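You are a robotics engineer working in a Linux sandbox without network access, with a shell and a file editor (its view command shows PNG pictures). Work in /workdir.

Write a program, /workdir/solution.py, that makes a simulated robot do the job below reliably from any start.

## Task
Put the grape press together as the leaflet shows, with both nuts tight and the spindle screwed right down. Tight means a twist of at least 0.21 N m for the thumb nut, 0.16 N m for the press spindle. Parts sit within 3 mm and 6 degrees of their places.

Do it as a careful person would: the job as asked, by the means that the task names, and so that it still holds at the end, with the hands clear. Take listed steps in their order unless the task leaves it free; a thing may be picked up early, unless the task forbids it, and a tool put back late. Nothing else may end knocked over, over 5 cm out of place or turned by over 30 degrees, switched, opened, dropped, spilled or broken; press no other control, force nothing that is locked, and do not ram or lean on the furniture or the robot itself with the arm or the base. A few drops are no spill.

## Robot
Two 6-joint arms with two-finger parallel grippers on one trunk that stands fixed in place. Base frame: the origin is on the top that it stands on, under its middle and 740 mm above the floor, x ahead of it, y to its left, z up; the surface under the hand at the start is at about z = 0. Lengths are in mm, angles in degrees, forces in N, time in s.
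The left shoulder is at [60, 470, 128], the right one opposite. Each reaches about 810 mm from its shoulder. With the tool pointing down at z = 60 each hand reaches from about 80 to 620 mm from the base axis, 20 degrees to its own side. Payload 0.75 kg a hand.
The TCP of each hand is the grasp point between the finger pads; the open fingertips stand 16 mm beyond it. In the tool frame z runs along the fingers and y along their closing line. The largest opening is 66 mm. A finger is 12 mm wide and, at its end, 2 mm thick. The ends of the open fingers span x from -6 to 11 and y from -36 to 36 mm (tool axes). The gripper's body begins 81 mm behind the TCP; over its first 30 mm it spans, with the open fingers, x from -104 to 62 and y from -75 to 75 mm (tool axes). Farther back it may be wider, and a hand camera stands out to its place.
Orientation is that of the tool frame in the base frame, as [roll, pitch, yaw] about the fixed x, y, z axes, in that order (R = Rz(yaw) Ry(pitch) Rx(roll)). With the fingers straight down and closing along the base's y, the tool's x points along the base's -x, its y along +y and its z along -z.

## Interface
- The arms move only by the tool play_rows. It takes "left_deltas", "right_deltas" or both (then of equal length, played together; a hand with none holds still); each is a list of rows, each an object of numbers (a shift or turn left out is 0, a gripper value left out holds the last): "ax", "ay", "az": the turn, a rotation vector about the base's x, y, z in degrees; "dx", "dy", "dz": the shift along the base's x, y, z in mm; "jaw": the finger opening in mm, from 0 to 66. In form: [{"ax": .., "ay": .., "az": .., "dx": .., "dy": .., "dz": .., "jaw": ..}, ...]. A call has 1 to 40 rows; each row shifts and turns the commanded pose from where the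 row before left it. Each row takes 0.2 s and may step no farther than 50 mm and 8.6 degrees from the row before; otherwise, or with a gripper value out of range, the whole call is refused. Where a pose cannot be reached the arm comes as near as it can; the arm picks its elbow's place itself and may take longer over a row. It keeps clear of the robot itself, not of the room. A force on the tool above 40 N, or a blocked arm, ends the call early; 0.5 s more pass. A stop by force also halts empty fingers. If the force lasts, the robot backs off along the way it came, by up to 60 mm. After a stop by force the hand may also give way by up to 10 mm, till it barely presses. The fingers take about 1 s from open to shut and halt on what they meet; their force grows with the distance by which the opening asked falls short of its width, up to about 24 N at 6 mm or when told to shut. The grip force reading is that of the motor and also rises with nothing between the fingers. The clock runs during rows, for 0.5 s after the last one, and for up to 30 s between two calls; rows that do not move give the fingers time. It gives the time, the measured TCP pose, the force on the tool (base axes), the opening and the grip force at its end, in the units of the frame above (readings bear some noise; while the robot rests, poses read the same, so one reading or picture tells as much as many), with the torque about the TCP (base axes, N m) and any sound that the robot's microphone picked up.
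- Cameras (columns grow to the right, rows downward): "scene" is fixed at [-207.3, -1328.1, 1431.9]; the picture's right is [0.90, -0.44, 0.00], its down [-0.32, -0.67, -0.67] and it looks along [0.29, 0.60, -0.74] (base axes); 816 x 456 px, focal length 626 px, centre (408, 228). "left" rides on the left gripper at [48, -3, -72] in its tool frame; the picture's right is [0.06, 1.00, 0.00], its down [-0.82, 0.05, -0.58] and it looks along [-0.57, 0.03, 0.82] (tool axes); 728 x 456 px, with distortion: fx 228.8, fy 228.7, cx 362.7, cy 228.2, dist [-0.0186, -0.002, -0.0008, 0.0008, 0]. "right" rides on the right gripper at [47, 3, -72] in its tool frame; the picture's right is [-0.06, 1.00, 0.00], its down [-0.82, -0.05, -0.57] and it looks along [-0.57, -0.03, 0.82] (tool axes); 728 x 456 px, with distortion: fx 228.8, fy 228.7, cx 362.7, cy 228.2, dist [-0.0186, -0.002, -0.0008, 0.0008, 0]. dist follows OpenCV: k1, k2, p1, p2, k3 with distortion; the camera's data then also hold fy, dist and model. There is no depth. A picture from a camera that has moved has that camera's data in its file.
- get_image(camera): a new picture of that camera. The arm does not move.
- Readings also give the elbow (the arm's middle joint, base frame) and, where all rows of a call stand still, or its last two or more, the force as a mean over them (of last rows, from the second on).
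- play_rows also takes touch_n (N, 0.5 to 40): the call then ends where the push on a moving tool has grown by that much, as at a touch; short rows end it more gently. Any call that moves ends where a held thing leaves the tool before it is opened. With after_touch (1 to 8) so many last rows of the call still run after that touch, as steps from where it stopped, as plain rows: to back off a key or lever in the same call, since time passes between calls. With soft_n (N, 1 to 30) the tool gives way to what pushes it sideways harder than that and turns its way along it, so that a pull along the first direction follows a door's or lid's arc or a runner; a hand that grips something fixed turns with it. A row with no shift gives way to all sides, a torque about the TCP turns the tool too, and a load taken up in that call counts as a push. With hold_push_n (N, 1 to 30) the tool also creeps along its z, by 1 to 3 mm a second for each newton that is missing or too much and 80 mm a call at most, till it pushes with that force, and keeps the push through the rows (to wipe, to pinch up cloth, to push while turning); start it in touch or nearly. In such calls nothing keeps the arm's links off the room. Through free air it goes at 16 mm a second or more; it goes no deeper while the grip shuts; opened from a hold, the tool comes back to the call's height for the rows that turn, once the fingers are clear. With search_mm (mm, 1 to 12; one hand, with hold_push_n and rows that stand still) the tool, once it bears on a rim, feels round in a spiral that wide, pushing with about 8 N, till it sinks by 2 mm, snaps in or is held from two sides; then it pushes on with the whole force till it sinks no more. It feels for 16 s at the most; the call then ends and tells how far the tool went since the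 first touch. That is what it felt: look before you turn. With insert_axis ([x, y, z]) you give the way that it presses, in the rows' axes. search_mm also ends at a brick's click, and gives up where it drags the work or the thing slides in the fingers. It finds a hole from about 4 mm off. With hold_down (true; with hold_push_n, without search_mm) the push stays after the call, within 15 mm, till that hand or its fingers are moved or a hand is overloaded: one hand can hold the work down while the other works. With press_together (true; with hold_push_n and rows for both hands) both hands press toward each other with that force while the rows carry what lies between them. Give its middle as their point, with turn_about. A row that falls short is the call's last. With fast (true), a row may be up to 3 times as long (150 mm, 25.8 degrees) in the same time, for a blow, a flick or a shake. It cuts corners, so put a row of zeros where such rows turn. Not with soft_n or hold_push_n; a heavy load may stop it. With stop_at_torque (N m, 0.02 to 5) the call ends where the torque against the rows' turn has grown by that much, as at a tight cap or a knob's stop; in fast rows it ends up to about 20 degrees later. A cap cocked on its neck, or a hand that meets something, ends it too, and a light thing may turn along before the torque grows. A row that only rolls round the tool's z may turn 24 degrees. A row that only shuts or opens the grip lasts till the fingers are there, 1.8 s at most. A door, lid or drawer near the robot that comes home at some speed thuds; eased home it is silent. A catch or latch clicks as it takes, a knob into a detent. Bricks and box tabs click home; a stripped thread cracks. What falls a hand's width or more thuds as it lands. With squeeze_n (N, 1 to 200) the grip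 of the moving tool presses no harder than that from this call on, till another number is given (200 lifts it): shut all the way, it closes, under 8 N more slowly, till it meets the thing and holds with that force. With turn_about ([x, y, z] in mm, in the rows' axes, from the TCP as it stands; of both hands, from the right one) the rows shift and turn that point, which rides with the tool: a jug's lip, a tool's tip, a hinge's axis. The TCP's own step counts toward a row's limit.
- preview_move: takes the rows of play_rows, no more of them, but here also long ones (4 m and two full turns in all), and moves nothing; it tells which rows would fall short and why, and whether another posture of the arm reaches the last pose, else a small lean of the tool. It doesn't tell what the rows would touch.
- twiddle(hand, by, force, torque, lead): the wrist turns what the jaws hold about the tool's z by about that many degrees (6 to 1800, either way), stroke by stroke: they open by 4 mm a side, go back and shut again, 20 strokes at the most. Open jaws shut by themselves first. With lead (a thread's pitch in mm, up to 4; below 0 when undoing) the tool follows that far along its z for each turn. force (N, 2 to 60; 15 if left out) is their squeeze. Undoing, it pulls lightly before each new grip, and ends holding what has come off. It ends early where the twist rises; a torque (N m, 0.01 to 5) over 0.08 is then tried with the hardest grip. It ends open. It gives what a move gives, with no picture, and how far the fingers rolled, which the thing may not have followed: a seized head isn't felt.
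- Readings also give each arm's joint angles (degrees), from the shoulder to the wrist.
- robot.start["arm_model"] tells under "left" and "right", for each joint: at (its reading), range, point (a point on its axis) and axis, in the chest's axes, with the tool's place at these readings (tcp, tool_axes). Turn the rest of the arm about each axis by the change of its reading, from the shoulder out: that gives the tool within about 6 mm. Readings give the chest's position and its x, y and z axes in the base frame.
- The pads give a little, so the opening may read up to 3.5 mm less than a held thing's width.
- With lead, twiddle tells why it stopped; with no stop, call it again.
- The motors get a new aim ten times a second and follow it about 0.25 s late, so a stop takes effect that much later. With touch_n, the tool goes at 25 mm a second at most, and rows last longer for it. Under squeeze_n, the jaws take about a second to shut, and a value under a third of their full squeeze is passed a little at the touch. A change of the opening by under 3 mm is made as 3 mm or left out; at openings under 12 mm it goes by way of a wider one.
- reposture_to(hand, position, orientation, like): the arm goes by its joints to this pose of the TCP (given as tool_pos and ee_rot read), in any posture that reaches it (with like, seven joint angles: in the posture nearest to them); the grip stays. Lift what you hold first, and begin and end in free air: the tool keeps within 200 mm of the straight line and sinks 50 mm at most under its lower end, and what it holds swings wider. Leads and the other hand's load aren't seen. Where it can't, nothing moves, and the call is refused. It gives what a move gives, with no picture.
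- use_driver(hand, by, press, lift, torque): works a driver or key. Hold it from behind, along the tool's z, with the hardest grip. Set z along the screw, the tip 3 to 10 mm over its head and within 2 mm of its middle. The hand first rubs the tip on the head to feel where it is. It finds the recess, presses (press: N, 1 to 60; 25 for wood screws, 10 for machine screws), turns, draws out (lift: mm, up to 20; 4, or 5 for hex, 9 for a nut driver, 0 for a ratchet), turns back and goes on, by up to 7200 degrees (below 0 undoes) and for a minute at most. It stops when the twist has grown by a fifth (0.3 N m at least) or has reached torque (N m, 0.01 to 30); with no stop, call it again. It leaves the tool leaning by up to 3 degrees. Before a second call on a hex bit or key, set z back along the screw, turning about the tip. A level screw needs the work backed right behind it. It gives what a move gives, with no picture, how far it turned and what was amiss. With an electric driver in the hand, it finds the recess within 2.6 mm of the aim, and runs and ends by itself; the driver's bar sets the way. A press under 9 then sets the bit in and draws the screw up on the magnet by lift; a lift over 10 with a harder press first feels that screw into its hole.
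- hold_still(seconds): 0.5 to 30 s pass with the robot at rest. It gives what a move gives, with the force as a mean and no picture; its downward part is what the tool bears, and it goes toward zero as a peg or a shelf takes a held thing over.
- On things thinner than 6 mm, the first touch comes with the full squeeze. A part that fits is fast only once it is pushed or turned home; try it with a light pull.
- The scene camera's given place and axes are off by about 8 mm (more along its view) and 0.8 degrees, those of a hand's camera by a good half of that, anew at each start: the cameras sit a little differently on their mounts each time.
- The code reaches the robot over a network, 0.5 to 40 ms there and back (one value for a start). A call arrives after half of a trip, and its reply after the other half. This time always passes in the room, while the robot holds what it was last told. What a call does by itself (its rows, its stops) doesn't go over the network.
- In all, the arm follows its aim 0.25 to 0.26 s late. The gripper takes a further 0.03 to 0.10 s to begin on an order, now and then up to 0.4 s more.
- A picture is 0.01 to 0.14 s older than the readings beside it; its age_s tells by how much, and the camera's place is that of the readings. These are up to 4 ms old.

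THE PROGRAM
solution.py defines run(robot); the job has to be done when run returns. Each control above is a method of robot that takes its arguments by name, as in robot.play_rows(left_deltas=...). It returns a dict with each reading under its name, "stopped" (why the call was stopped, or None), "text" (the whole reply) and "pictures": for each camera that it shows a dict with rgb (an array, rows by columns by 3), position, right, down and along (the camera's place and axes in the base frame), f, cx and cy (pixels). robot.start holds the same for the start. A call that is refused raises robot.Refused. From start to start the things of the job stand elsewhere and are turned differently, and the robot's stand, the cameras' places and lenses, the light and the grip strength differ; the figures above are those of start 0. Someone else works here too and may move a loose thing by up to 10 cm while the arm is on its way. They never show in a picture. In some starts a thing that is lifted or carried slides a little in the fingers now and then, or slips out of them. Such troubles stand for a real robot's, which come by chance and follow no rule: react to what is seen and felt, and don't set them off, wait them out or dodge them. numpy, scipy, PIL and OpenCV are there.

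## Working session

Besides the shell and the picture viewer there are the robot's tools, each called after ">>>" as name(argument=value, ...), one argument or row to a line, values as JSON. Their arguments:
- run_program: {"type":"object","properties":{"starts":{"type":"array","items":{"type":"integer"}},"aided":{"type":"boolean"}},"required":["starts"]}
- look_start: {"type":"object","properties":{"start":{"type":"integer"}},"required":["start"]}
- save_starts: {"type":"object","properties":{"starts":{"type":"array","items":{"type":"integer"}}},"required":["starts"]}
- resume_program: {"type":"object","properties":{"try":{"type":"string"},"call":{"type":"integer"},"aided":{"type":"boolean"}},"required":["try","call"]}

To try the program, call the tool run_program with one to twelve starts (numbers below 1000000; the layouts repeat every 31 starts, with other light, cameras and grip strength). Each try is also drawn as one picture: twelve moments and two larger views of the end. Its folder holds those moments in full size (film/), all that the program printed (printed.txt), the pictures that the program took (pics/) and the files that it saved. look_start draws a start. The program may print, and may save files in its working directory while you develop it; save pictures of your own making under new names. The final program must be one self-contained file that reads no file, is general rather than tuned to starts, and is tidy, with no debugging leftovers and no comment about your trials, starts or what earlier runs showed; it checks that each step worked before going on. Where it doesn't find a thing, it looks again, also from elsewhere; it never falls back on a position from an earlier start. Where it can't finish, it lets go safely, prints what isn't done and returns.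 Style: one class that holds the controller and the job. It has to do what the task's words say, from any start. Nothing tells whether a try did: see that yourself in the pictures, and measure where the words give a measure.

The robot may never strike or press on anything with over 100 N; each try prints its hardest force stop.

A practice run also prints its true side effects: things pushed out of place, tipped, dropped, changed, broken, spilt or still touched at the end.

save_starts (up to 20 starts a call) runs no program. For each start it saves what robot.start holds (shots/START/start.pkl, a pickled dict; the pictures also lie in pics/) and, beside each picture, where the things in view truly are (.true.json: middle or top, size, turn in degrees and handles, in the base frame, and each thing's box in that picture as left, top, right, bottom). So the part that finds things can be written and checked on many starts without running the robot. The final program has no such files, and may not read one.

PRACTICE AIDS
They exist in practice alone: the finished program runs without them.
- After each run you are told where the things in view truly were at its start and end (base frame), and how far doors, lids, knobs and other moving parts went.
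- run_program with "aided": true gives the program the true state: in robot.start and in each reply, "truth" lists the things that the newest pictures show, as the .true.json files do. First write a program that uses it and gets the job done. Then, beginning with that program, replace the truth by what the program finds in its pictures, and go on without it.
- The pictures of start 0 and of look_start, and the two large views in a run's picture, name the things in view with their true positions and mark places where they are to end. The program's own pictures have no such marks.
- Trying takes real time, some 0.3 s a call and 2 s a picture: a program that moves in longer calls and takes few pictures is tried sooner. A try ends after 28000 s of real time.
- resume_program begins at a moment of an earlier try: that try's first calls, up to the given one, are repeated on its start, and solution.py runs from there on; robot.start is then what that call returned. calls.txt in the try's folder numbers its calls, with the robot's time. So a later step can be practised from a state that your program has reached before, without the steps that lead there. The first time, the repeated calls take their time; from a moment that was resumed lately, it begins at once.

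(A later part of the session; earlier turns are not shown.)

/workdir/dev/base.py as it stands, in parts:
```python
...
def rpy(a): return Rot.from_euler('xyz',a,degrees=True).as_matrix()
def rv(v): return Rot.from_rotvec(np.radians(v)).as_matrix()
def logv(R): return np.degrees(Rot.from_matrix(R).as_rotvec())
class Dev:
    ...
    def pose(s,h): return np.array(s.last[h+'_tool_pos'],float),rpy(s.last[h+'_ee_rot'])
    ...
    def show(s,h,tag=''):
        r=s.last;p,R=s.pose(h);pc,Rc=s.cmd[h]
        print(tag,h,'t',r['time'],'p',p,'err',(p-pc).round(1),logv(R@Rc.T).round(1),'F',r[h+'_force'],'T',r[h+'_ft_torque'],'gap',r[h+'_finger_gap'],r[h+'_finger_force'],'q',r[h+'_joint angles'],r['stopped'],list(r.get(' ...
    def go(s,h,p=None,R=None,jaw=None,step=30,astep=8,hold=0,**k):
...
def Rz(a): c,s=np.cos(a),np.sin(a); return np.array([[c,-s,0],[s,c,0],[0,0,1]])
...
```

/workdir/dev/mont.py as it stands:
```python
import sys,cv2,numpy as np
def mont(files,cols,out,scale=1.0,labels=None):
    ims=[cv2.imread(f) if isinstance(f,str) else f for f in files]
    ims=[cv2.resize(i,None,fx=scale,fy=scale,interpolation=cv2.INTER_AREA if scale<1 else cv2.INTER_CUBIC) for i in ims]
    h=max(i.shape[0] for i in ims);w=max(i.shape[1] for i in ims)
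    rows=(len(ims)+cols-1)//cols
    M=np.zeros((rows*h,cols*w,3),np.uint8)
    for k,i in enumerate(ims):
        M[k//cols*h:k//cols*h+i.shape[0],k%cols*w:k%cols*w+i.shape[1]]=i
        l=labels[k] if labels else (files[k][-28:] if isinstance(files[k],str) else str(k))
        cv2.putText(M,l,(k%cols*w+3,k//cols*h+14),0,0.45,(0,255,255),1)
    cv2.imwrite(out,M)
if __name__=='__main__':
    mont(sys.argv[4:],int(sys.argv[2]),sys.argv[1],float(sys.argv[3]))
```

View /workdir/tmp/a.png

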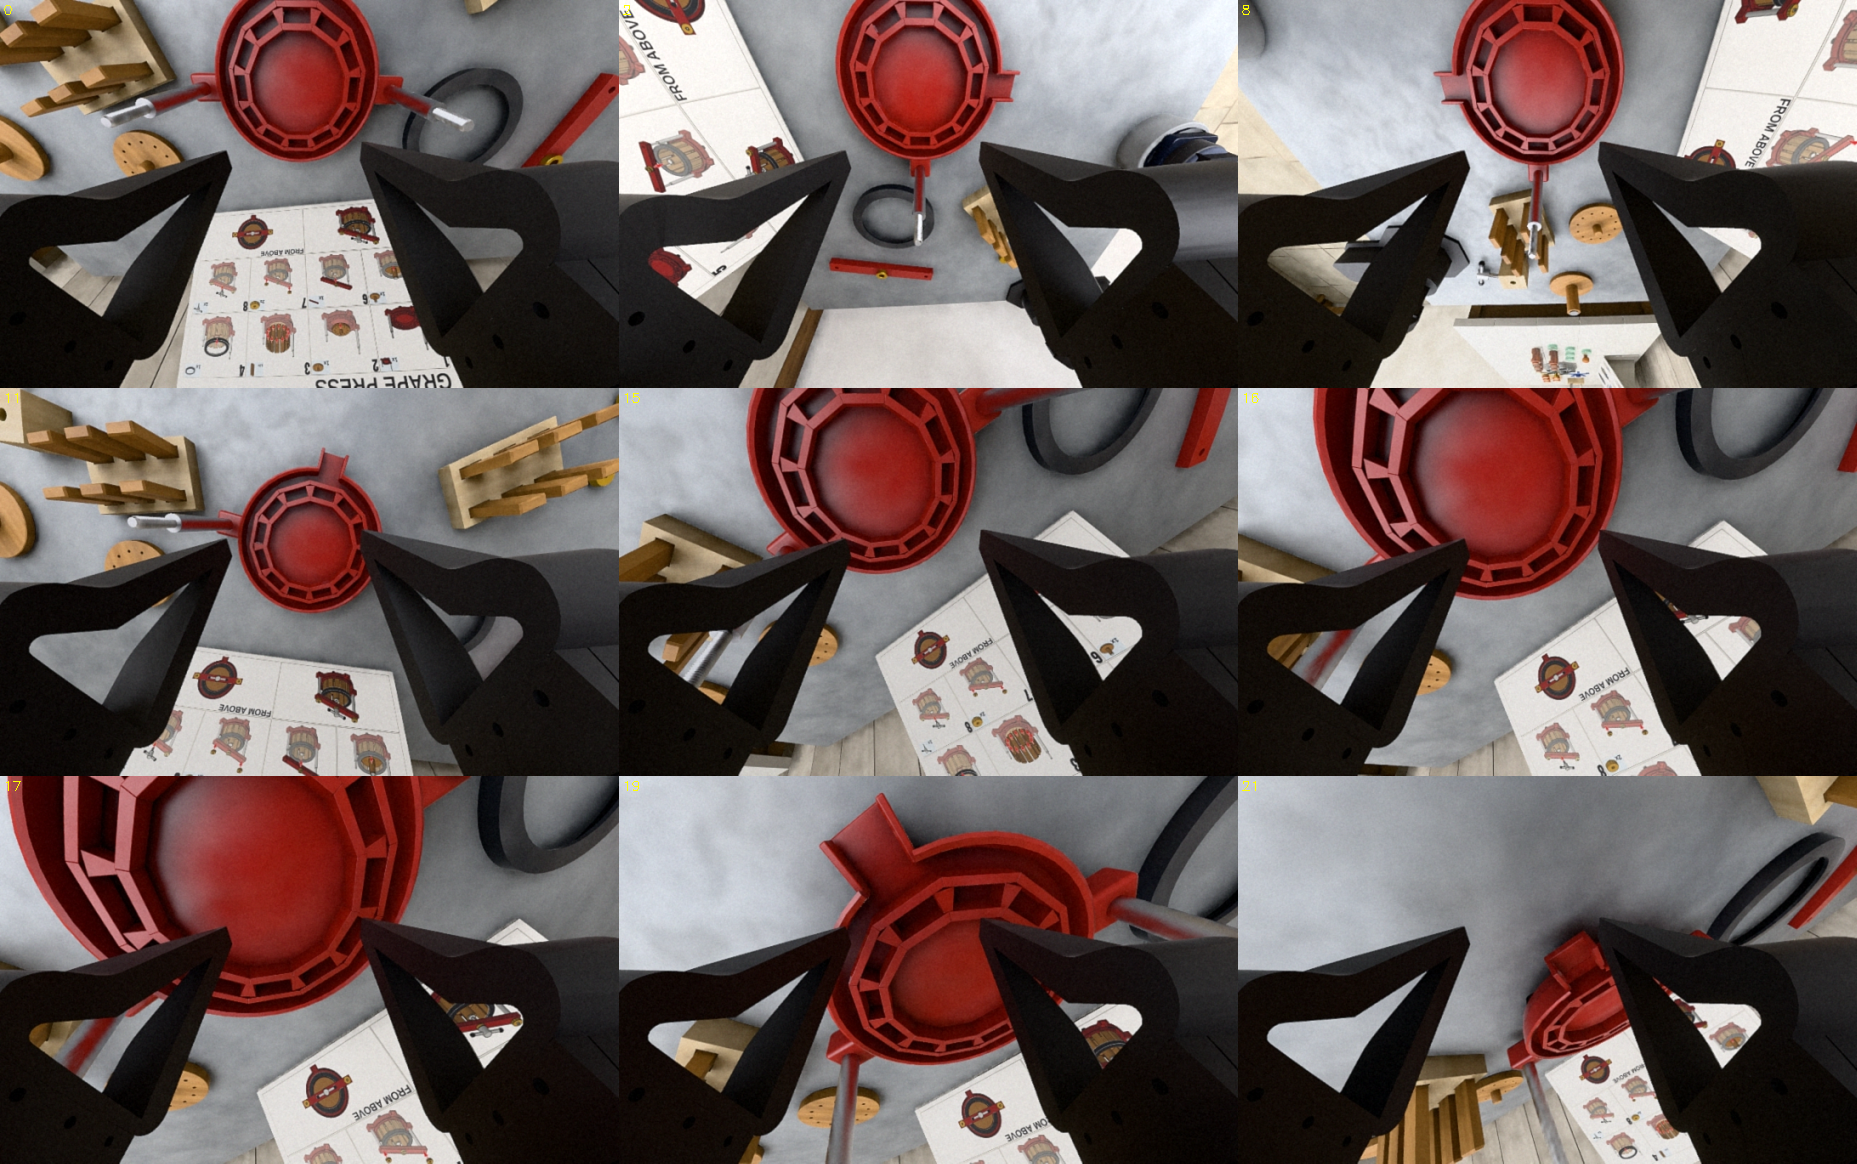

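View /workdir/tmp/b.png

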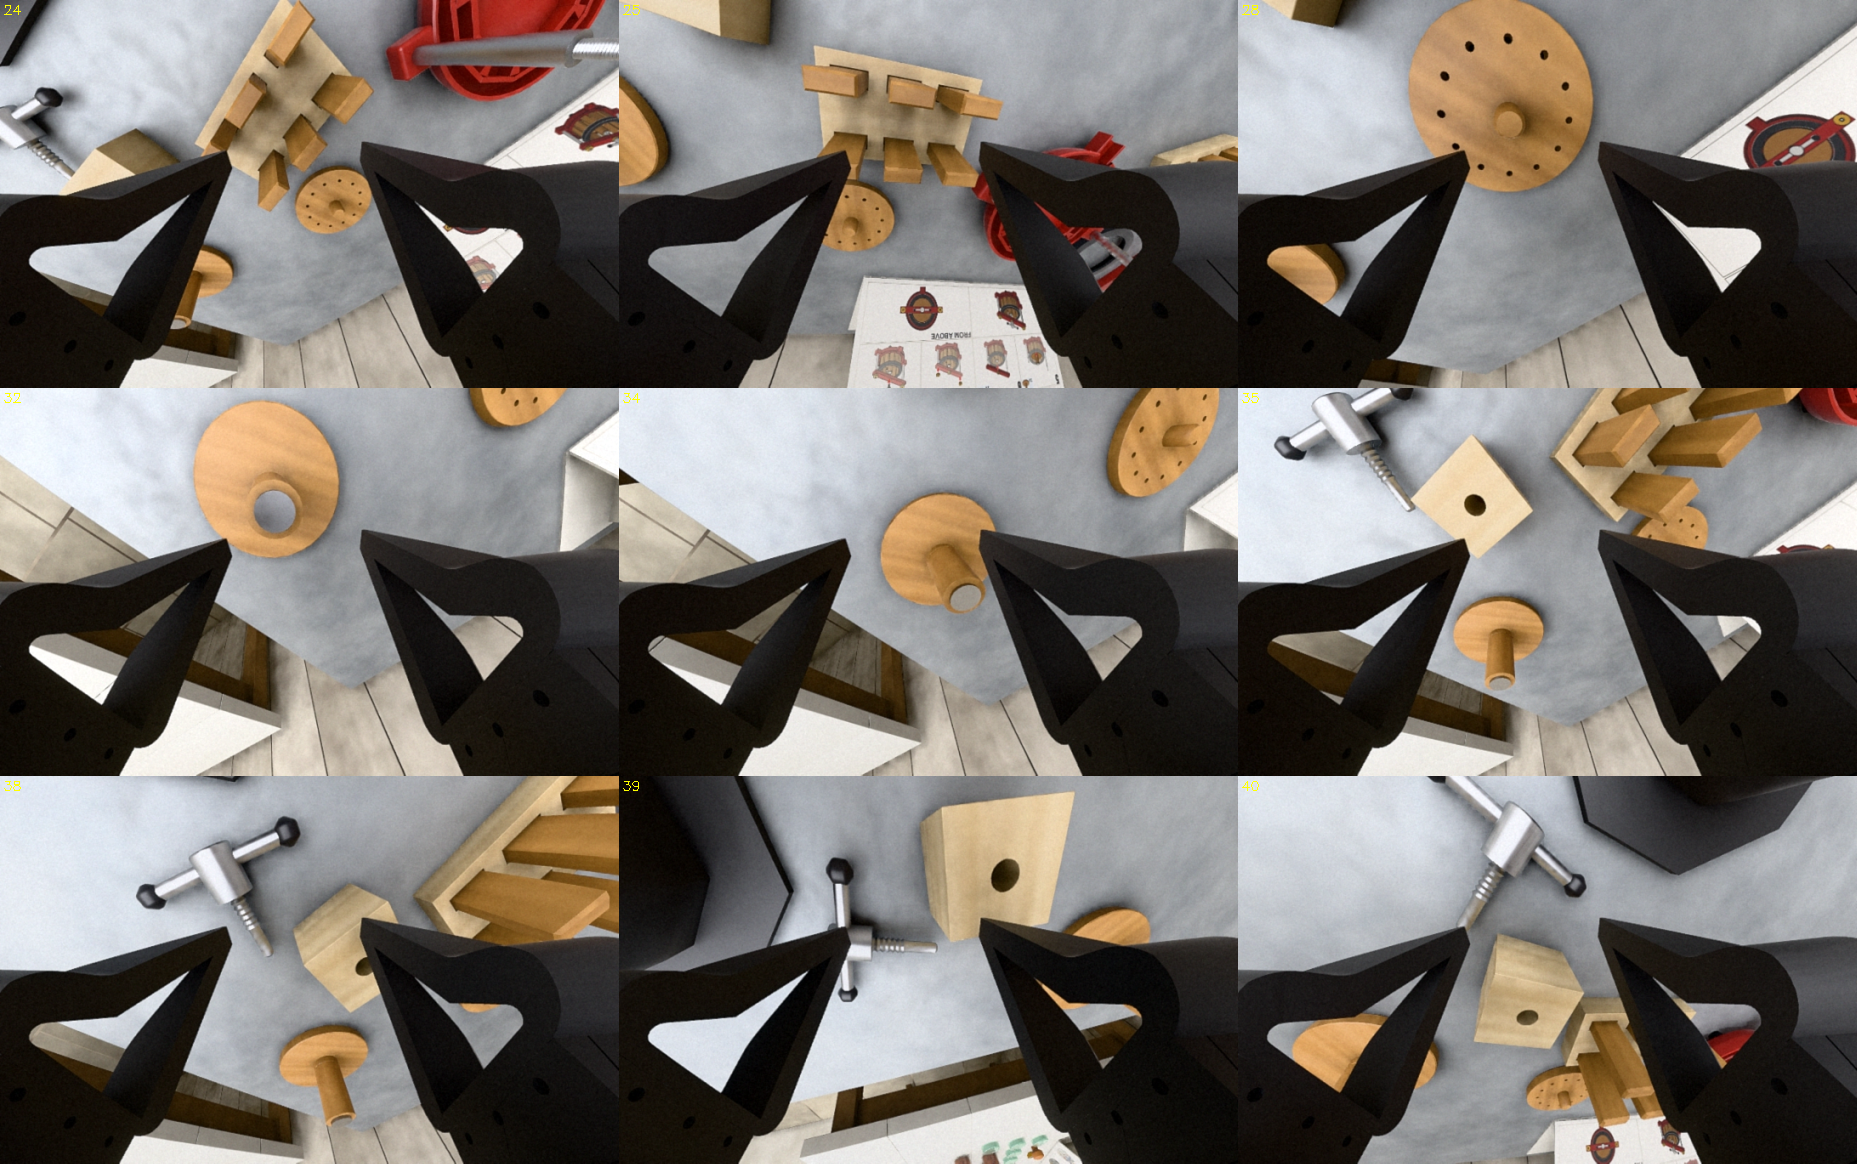

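View /workdir/tmp/c.png

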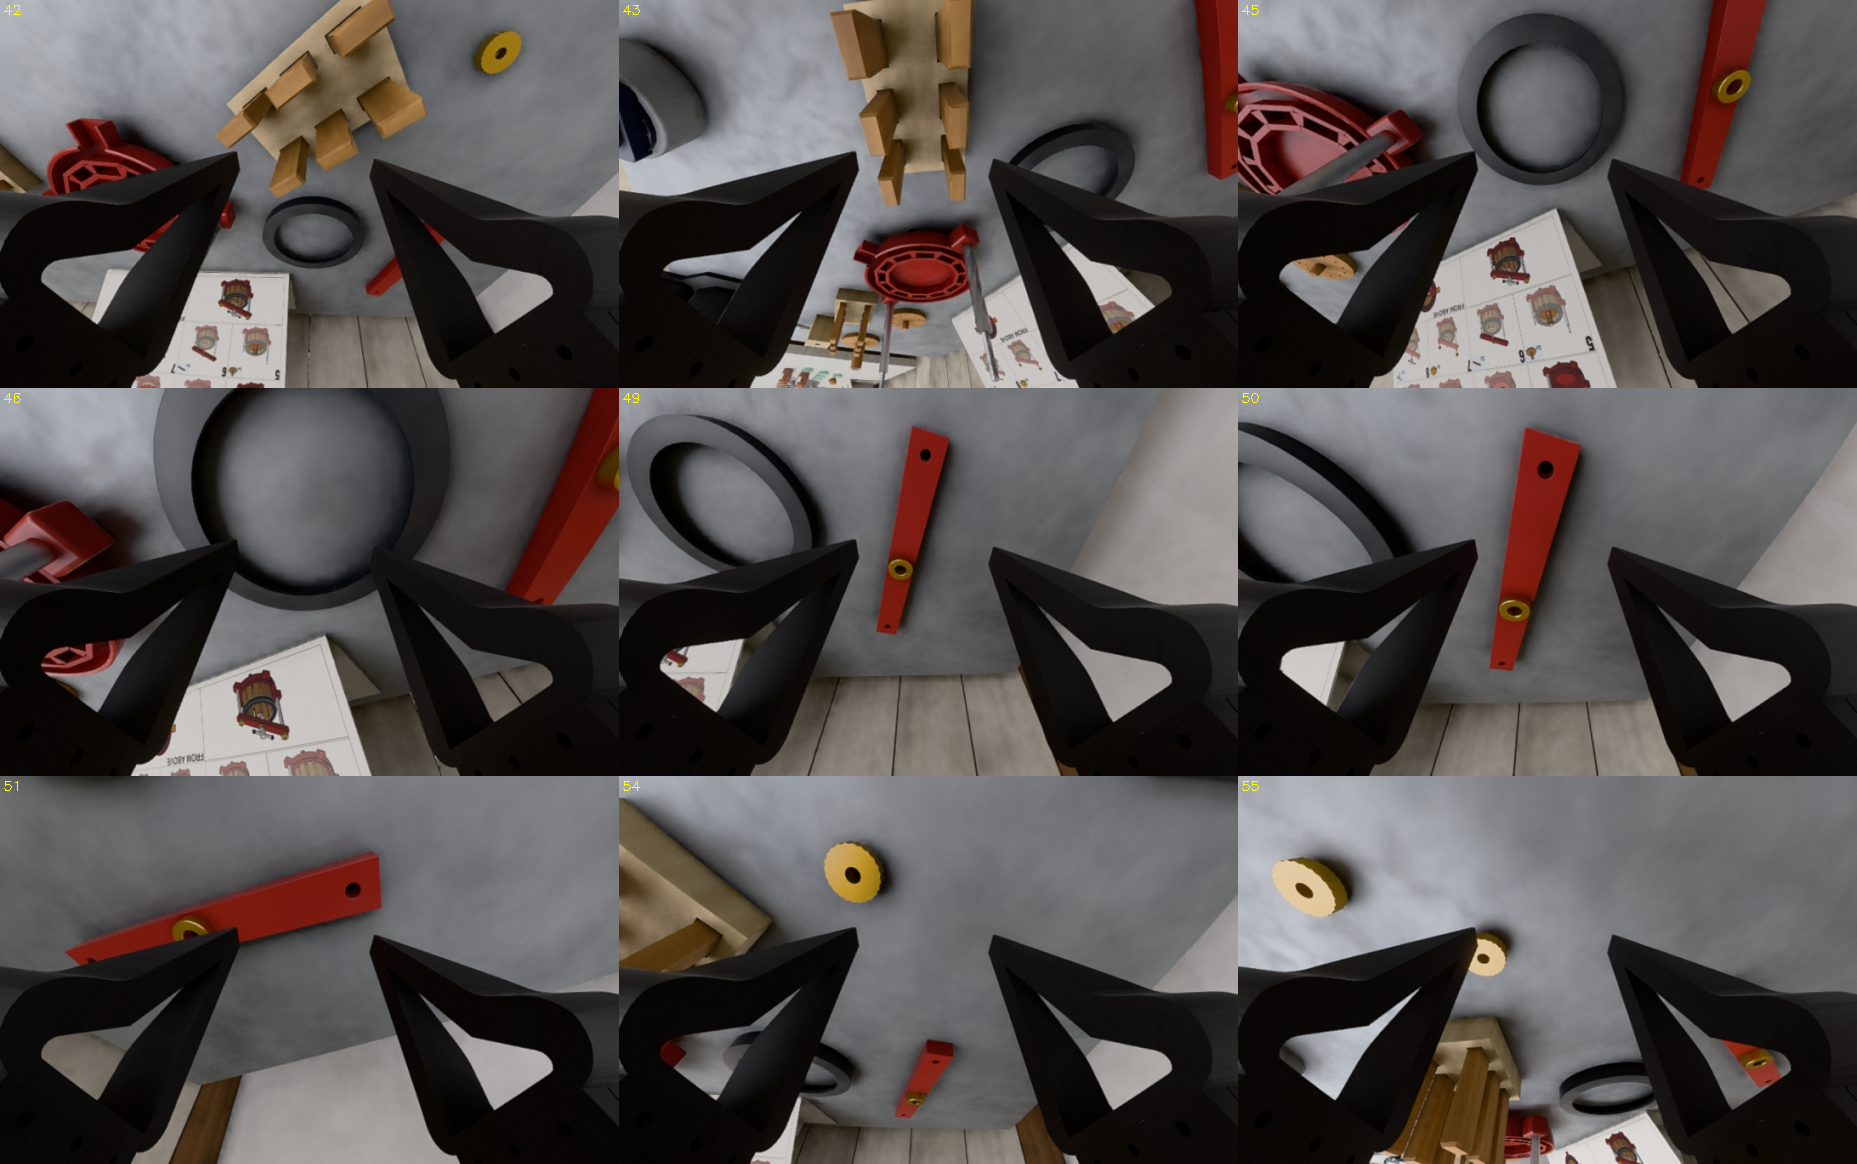

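```bash
cd /workdir; python3 - <<'E'
import sys;sys.path.insert(0,'/workdir/dev')
from base import *
from mont import mont
L=pickle.load(open('/workdir/runs/004_start0/log.pkl','rb'))
i=0
for n,k,r,c in L:
    if n=='play_rows':
        h='left' if 'left_deltas' in k else 'right'
        if i<18 or i>52: print(i,h,(r[h+'_tool_pos']-c[h][0]).round(1),logv(rpy(r[h+'_ee_rot'])@c[h][1].T).round(1),r[h+'_joint angles'],r['stopped'],[l for l in r['text'].split('\n') if not l.startswith(('left','right','time','chest'))])
    else: i+=1
P=[(k['camera'],r) for n,k,r,c in L if n=='get_image']
ims=[cv2.cvtColor(r['pictures'][c]['rgb'],cv2.COLOR_RGB2BGR) for c,r in P]
mont([ims[17][:290,:500],ims[19][:350,220:728]],1,'tmp/a.png',3)
E
```

```text
0 left [ 1.8 -2.2  6. ] [-0.7  0.2  0. ] [36.3, -22.0, 0.0, 104.8, 0.4, 97.7, 36.2] None []
0 right [-2.   0.2 -0.9] [ 0.1  0.1 -0. ] [46.7, 28.2, 0.0, 47.5, 0.2, 104.3, 46.7] None []
1 right [-0.1 -0.9  0.4] [ 0.1  0.7 -0.3] [47.1, 29.8, 0.0, 44.5, 0.7, 106.1, 2.5] None []
2 right [-0.2  0.  -2.4] [ 0.   1.6 -0.1] [47.8, 29.8, 0.0, 45.0, 1.2, 106.3, -41.8] None []
3 right [  1.6   1.2 -13.4] [-2.   2.7 -0.5] [48.3, 29.8, 0.0, 47.3, 0.7, 106.2, -86.0] None []
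4 right [-1.4  0.5 -4.9] [-0.3  1.8  0.2] [48.0, 29.8, 0.0, 45.6, 1.1, 106.1, -42.0] None []
5 right [-1.8  0.3 -1.5] [0.3 1.1 0.5] [47.2, 29.8, 0.0, 44.8, 1.1, 106.0, 2.0] None []
6 right [ 0.8  3.1 -7.4] [-0.4  0.7  0.4] [46.7, 29.8, 0.0, 46.0, 0.3, 105.0, 46.3] None []
7 right [  0.7   2.6 -14.3] [-1.6  0.7  0.3] [46.6, 27.8, 0.0, 50.7, -0.5, 103.1, 91.2] None []
8 right [  1.9   1.1 -13.7] [-2.4  1.1  0.3] [46.9, 26.7, 0.0, 52.4, -0.9, 103.3, 136.4] None []
9 right [-2.5 -0.  -9.4] [-1.5  0.4 -0. ] [46.8, 26.7, 0.0, 51.6, -0.7, 103.1, 91.6] None []
10 right [-1.2  0.2  0.4] [-0.  -0.1 -0.5] [42.0, 35.8, 0.0, 38.4, 15.4, 119.9, 48.5] None []
11 right [-0.8 -2.1 -0.4] [  0.4   0.2 -30.8] [43.2, 39.3, 0.0, 32.3, 12.2, 125.3, 34.4] None []
12 right [  0.    0.2 -10.8] [ 11.2  13.2 -25. ] [43.0, 9.9, 0.0, 81.1, 11.1, 73.5, 23.6] None []
13 right [-1.6 -2.4 -1. ] [  3.9   0.6 -34.5] [47.7, 39.0, 0.0, 32.1, -0.8, 125.5, -8.5] None []
14 right [  0.8  -0.7 -12.1] [ -5.5  -2.2 -34.1] [42.1, 15.9, 0.0, 72.0, 12.5, 85.2, 120.9] None []
15 right [-2.5 -3.  -6.3] [ 10.3  -3.5 -32.7] [46.8, 15.8, 0.0, 70.4, 1.5, 83.1, 79.4] None []
15 right [-4.5 -1.6  3.7] [ 11.4  -4.4 -32.1] [45.4, 17.8, 0.0, 77.2, 1.6, 73.0, 77.3] None []
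16 right [-2.5 -1.   2.2] [ 11.4  -4.4 -32.1] [45.3, 19.8, 0.0, 84.1, 1.7, 64.1, 76.9] None []
17 right [-2.6 -2.3  2.9] [ 11.3  -4.4 -32.2] [45.1, 22.0, 0.0, 88.6, 1.8, 57.6, 76.5] None []
53 left [-0.4  0.6  5.3] [-0.7  0.2 -0.1] [39.6, -22.7, 0.0, 132.7, 0.7, 69.7, 39.3] None []
54 left [-0.9  1.8 10.4] [-1.1 -0.6  0.1] [39.6, -16.5, 0.0, 141.7, 0.7, 53.7, 39.3] None []
55 left [-3.6  3.4  7.4] [-0.9  1.1  0.3] [38.9, -15.7, 0.0, 141.6, 1.8, 54.5, -21.9] None []
56 left [-3.8  3.4  1.6] [-0.1  2.4 -0.2] [38.8, -23.8, 0.0, 128.3, 1.6, 77.2, -21.8] None []
```

View /workdir/tmp/a.png

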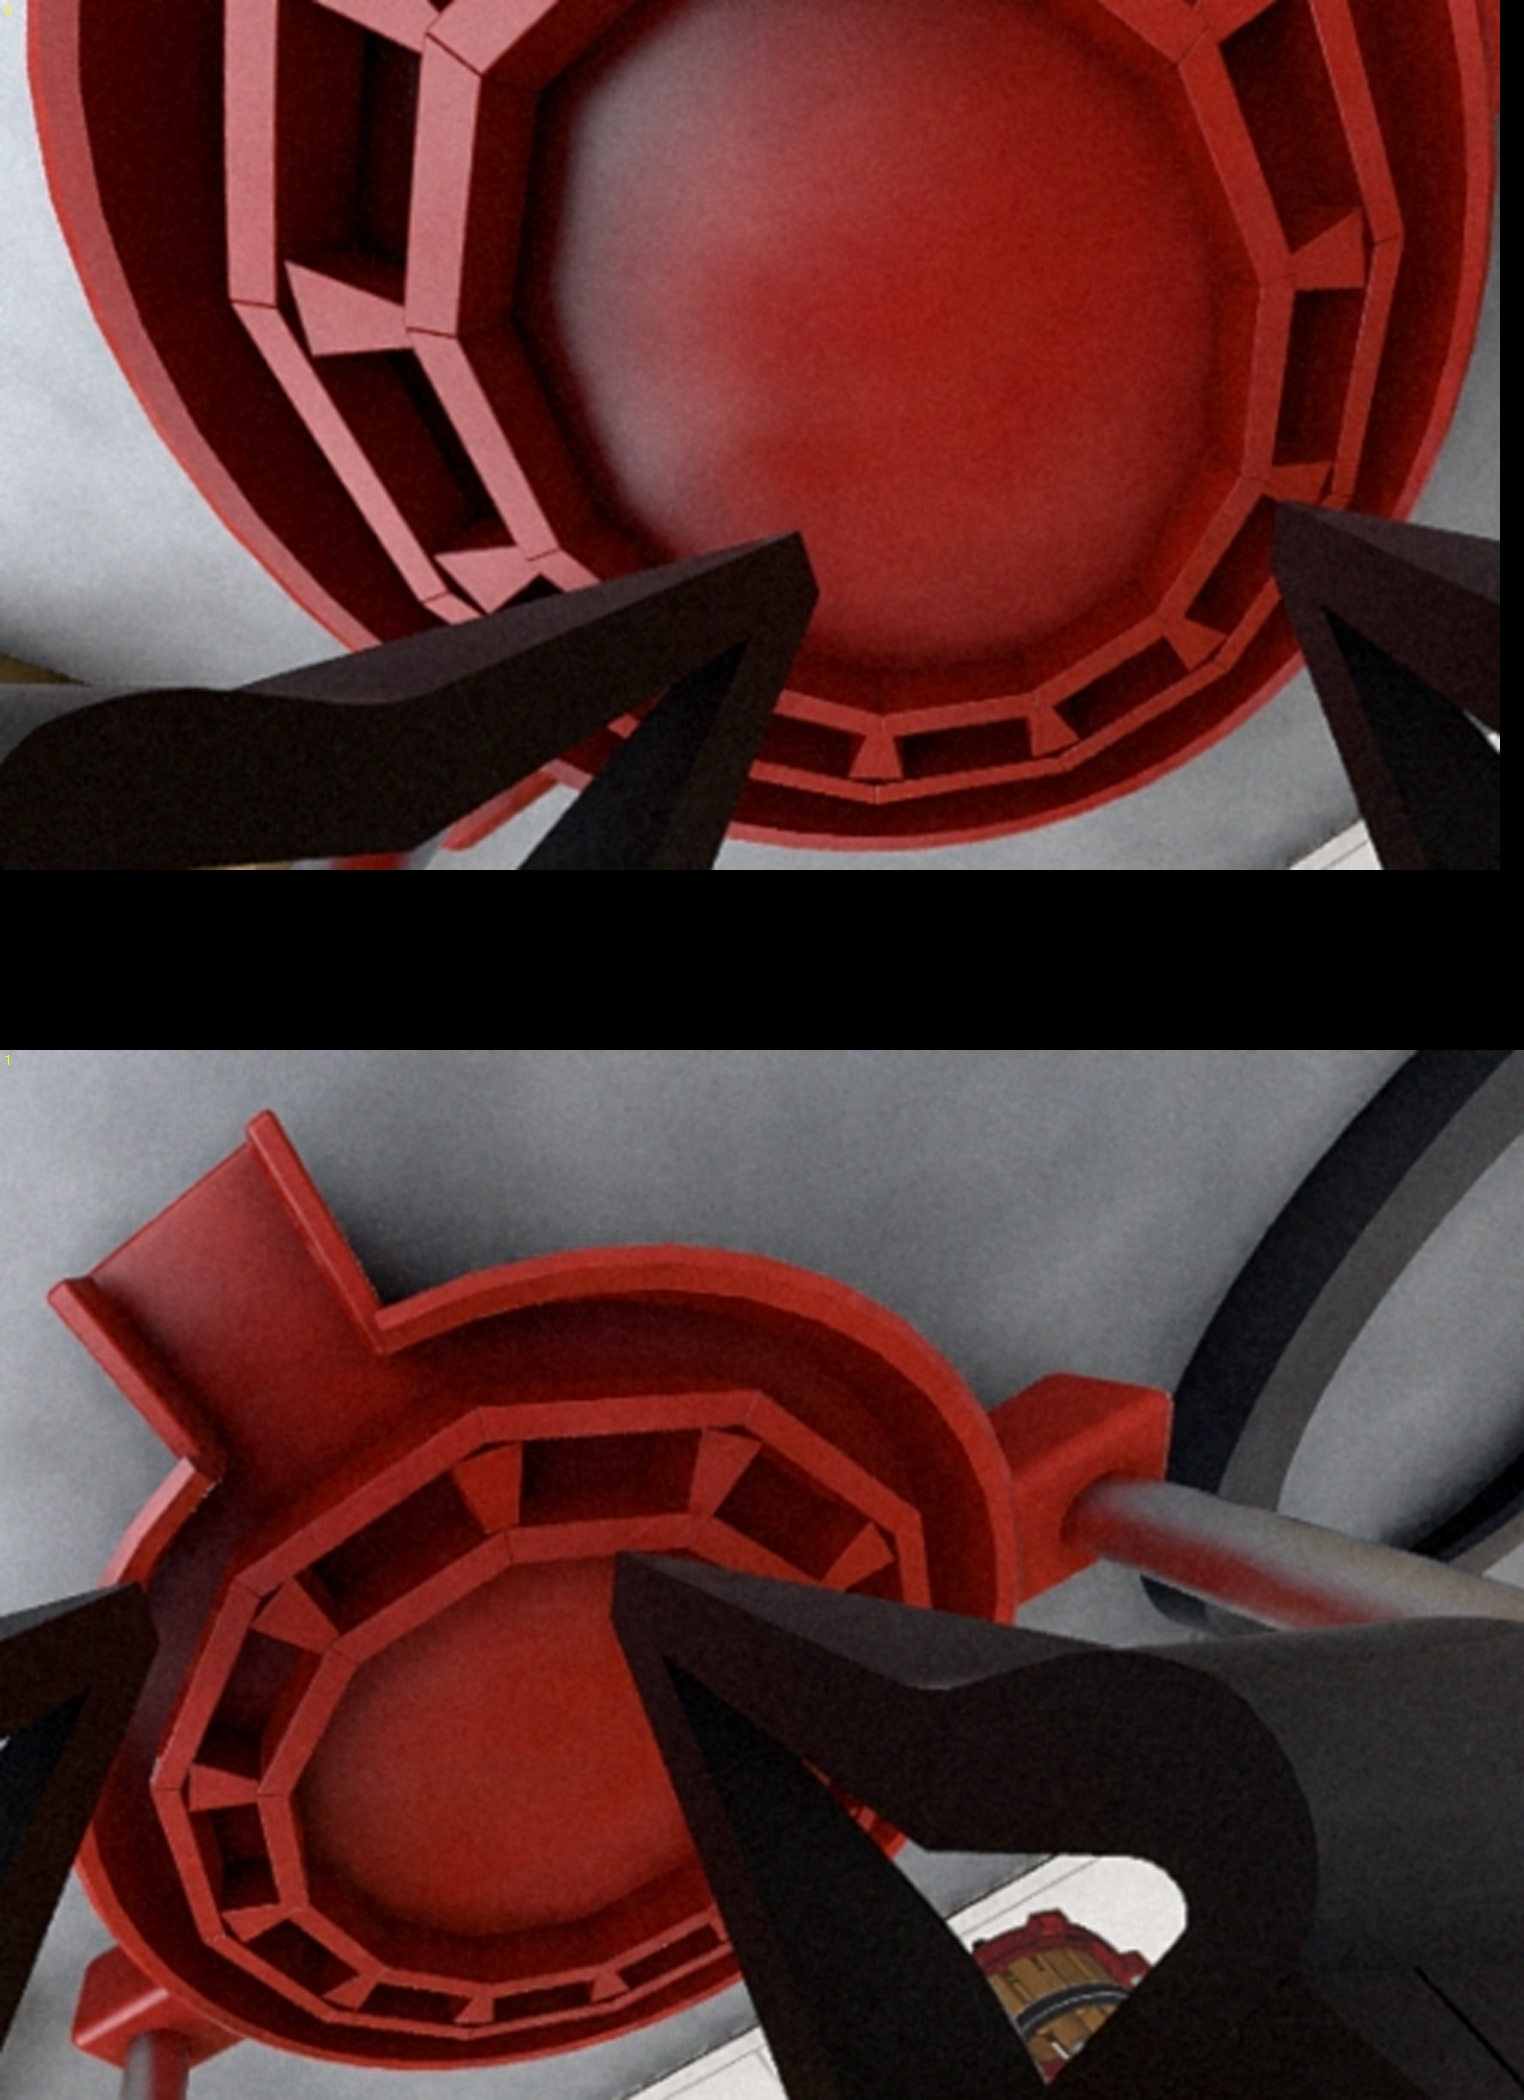

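```bash
cd /workdir
cat > dev/geo.py <<'E'
import numpy as np, cv2, pickle
from base import *
from mont import mont
from scipy.optimize import least_squares
def T_(R=np.eye(3),p=(0,0,0)):
    T=np.eye(4);T[:3,:3]=R;T[:3,3]=p;return T
def inv(T): return T_(T[:3,:3].T,-T[:3,:3].T@T[:3,3])
def ap(T,P): return np.asarray(P)@T[:3,:3].T+T[:3,3]
def tw(x): return T_(rv(x[3:6]),x[:3])
def untw(T): return np.r_[T[:3,3],logv(T[:3,:3])]
class View:
    def __init__(s,cam,r):
        d=r['pictures'][cam]; s.cam=cam; s.rgb=d['rgb']; s.r={k:v for k,v in r.items() if k!='pictures'}
        R=np.c_[d['right'],d['down'],d['along']];u,_,v=np.linalg.svd(R)
        s.T0=T_(u@v,d['position']); s.T=s.T0.copy()
        s.f=np.array([d['f'],d.get('fy',d['f'])]);s.c=np.array([d['cx'],d['cy']]);s.k=d.get('dist',np.zeros(5))
        s.im=cv2.GaussianBlur(s.rgb.astype(np.float32),(0,0),0.6)
        if cam!='scene':
            s.q=np.array(r[cam+'_joint angles']); s.tool=T_(rpy(r[cam+'_ee_rot']),r[cam+'_tool_pos']); s.gap=r[cam+'_finger_gap']
    def pc(s,X):
        x=X[...,0]/X[...,2];y=X[...,1]/X[...,2];r2=x*x+y*y;k=s.k
        g=1+k[0]*r2+k[1]*r2*r2
        return np.stack([x*g+2*k[2]*x*y+k[3]*(r2+2*x*x),y*g+k[2]*(r2+2*y*y)+2*k[3]*x*y],-1)*s.f+s.c
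    def proj(s,P,T=None): return s.pc(ap(inv(s.T if T is None else T),P))
    def rayc(s,uv):
        uv=np.atleast_2d(uv).astype(float);x=(uv-s.c)/s.f
        for _ in range(12): x=x+(uv-s.pc(np.c_[x,np.ones(len(x))]))/s.f
        return np.c_[x,np.ones(len(x))]
    def hit(s,uv,z):
        d=s.rayc(uv)@s.T[:3,:3].T; return s.T[:3,3]+d*((z-s.T[2,3])/d[:,2])[:,None]
    def bgr(s): return cv2.cvtColor(s.rgb,cv2.COLOR_RGB2BGR)
def views(f):
    L=pickle.load(open(f,'rb'))
    return [View(k['camera'],r) for n,k,r,c in L if n=='get_image']
def seg(a,b,n=None,m=0.12,step=3.):
    a=np.array(a,float);b=np.array(b,float);L=np.linalg.norm(b-a)
    n=n or max(2,int(L/step));t=np.linspace(m,1-m,n)[:,None]
    return np.c_[a+t*(b-a),np.tile((b-a)/L,(n,1))]
def circ(c,r,n=48,a0=0,a1=360):
    a=np.radians(np.linspace(a0,a1,n,endpoint=False)+(a1-a0)/n/2)
    return np.c_[c[0]+r*np.cos(a),c[1]+r*np.sin(a),np.full(n,c[2]),-np.sin(a),np.cos(a),0*a]
def cyl(a,b,r,eye,n=8):
    a=np.array(a,float);b=np.array(b,float);u=(b-a)/np.linalg.norm(b-a)
    e=eye-a;e=e-u*(e@u);d=np.linalg.norm(e);e/=d;w=np.cross(u,e);c=min(r/d,1);s=np.sqrt(1-c*c)
    return np.vstack([seg(a+r*(c*e+k*s*w),b+r*(c*e+k*s*w),n) for k in(1,-1)])
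def mv(T,E): return np.c_[ap(T,E[:,:3]),E[:,3:6]@T[:3,:3].T]
def fingers_mask(v):
    m=(v.im.max(2)<62)&(v.im[...,0]-v.im[...,2]<22)
    m=cv2.morphologyEx(m.astype(np.uint8),cv2.MORPH_OPEN,np.ones((5,5),np.uint8))
    n,l=cv2.connectedComponents(m);keep=set(l[-40:].ravel())-{0}
    return cv2.dilate(np.isin(l,list(keep)).astype(np.uint8),np.ones((9,9),np.uint8))>0
def search(v,E,rad,T=None,mask=None,thr=5):
    "returns found px, normals, ok"
    X=ap(inv(v.T if T is None else T),E[:,:3])
    p=v.proj(E[:,:3],T);t=v.proj(E[:,:3]+0.2*E[:,3:6],T)-p;t/=np.linalg.norm(t,axis=1)[:,None]+1e-9
    n=np.c_[-t[:,1],t[:,0]];s=np.arange(-rad-1,rad+1.01,0.5)
    h,w=v.rgb.shape[:2]
    ok=(X[:,2]>10)&(np.hypot(X[:,0],X[:,1])<2.4*X[:,2])&(p[:,0]>3)&(p[:,0]<w-4)&(p[:,1]>3)&(p[:,1]<h-4)
    p=np.where(ok[:,None],p,10)
    if mask is not None: ok&=~mask[p[:,1].astype(int),p[:,0].astype(int)]
    pr=0
    for k in(-1,0,1):
        q=(p[:,None]+s[None,:,None]*n[:,None]+k*t[:,None]).astype(np.float32)
        pr=pr+cv2.remap(v.im,q[...,0],q[...,1],cv2.INTER_CUBIC,borderMode=cv2.BORDER_REPLICATE)/3
    g=np.linalg.norm(pr[:,2:]-pr[:,:-2],axis=2);s=s[1:-1]
    pk=(g[:,1:-1]>=g[:,:-2])&(g[:,1:-1]>g[:,2:])
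    sc=np.where(pk,g[:,1:-1]*np.exp(-0.5*(s[1:-1]/(0.6*rad))**2),0);j=sc.argmax(1)+1;i=np.arange(len(j))
    a,b,c=g[i,j-1],g[i,j],g[i,j+1];d=s[j]+0.25*(a-c)/(a-2*b+c-1e-9)
    ok&=(sc.max(1)>0)&(b>thr)
    return p+d[:,None]*n,n,ok
def draw(v,E,sc=2,T=None,im=None,col=(0,255,0),crop=None):
    if im is None: im=cv2.resize(v.bgr(),None,fx=sc,fy=sc,interpolation=cv2.INTER_CUBIC)
    X=ap(inv(v.T if T is None else T),E[:,:3]);E=E[(X[:,2]>5)&(np.hypot(X[:,0],X[:,1])<2.4*X[:,2])]
    for u in v.proj(E[:,:3],T): cv2.circle(im,tuple(int(x) for x in (u*sc+(sc-1)/2)*16),12,col,-1,cv2.LINE_AA,4)
    return im
def zoom(v,x0,y0,x1,y1,sc=4,gamma=1):
    im=cv2.resize(v.bgr()[y0:y1,x0:x1],None,fx=sc,fy=sc,interpolation=cv2.INTER_CUBIC)
    im=(255*(im/255.)**gamma).astype(np.uint8)
    for x in range((x0+19)//20*20,x1,20):
        X=int((x-x0+.5)*sc);cv2.line(im,(X,0),(X,8),(0,255,255));cv2.putText(im,str(x),(X-12,20),0,.35,(0,255,255))
        for y in range((y0+19)//20*20,y1,20): cv2.circle(im,(X,int((y-y0+.5)*sc)),1,(255,255,0),-1)
    for y in range((y0+19)//20*20,y1,20):
        Y=int((y-y0+.5)*sc);cv2.putText(im,str(y),(0,Y+4),0,.35,(0,255,255))
    return im
E
cat > dev/m_pan.py <<'E'
from geo import *
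D=dict(a0=58.,a1=62.5,a2=76.,a3=80.,w=14.7,zt=36.,r0=94.,r1=98.,zr=34.,px=118.,lx=131.,lw=13.,zl=36.,pr=7.,zs=150.,sr=4.,sy=124.,sw=18.)
def pan(D,eye):
    g=type('g',(),D);E=[];t=np.tan(np.radians(15))
    for k in range(12):
        T=T_(Rz(np.radians(30*k)))
        e=[seg([a,-w,g.zt],[a,w,g.zt],5) for a,w in((g.a0,g.a0*t),(g.a1,g.w),(g.a2,g.w),(g.a3,g.a3*t))]
        e+=[seg([g.a1,w,g.zt],[g.a2,w,g.zt],3,0.25) for w in(-g.w,g.w)]
        E.append(mv(T,np.vstack(e)))
    E+=[circ([0,0,g.zr],r,60,-75,255) for r in(g.r0,g.r1)]
    for s in(-1,1):
        E+=[seg([s*g.lx,-g.lw,g.zl],[s*g.lx,g.lw,g.zl],5),cyl([s*g.px,0,60],[s*g.px,0,g.zs],g.pr,eye),cyl([s*g.px,0,g.zs+5],[s*g.px,0,185],g.sr,eye),circ([s*g.px,0,g.zs],g.pr,12),circ([s*g.px,0,188],g.sr,8)]
        E+=[seg([s*100,w,g.zl],[s*g.lx,w,g.zl],5) for w in(-g.lw,g.lw)]
        E+=[seg([s*g.sw,-98,g.zr],[s*g.sw,-g.sy,g.zr],5)]
    return np.vstack(E)
if __name__=='__main__':
    V=views('/workdir/runs/004_start0/log.pkl')
    P=T_(Rz(np.radians(-95)),[370,-117,0])@T_(p=[0,13,0])
    mont([draw(V[i],mv(P,pan(D,ap(inv(P),V[i].T[:3,3]))),2)[:560,200:1200] for i in(0,2,8,11)],2,'/workdir/tmp/a.png')
E
cd dev; python3 m_pan.py
```

```text
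Traceback (most recent call last):
  File "/workdir/dev/m_pan.py", line 17, in <module>
    V=views('/workdir/runs/004_start0/log.pkl')
  File "/workdir/dev/geo.py", line 34, in views
    return [View(k['camera'],r) for n,k,r,c in L if n=='get_image']
            ~~~~^^^^^^^^^^^^^^^
  File "/workdir/dev/geo.py", line 19, in __init__
    s.q=np.array(r[cam+'_joint angles']); s.tool=T_(rpy(r[cam+'_ee_rot']),r[cam+'_tool_pos']); s.gap=r[cam+'_finger_gap']
                 ~^^^^^^^^^^^^^^^^^^^^^
KeyError: 'right_joint angles'
```

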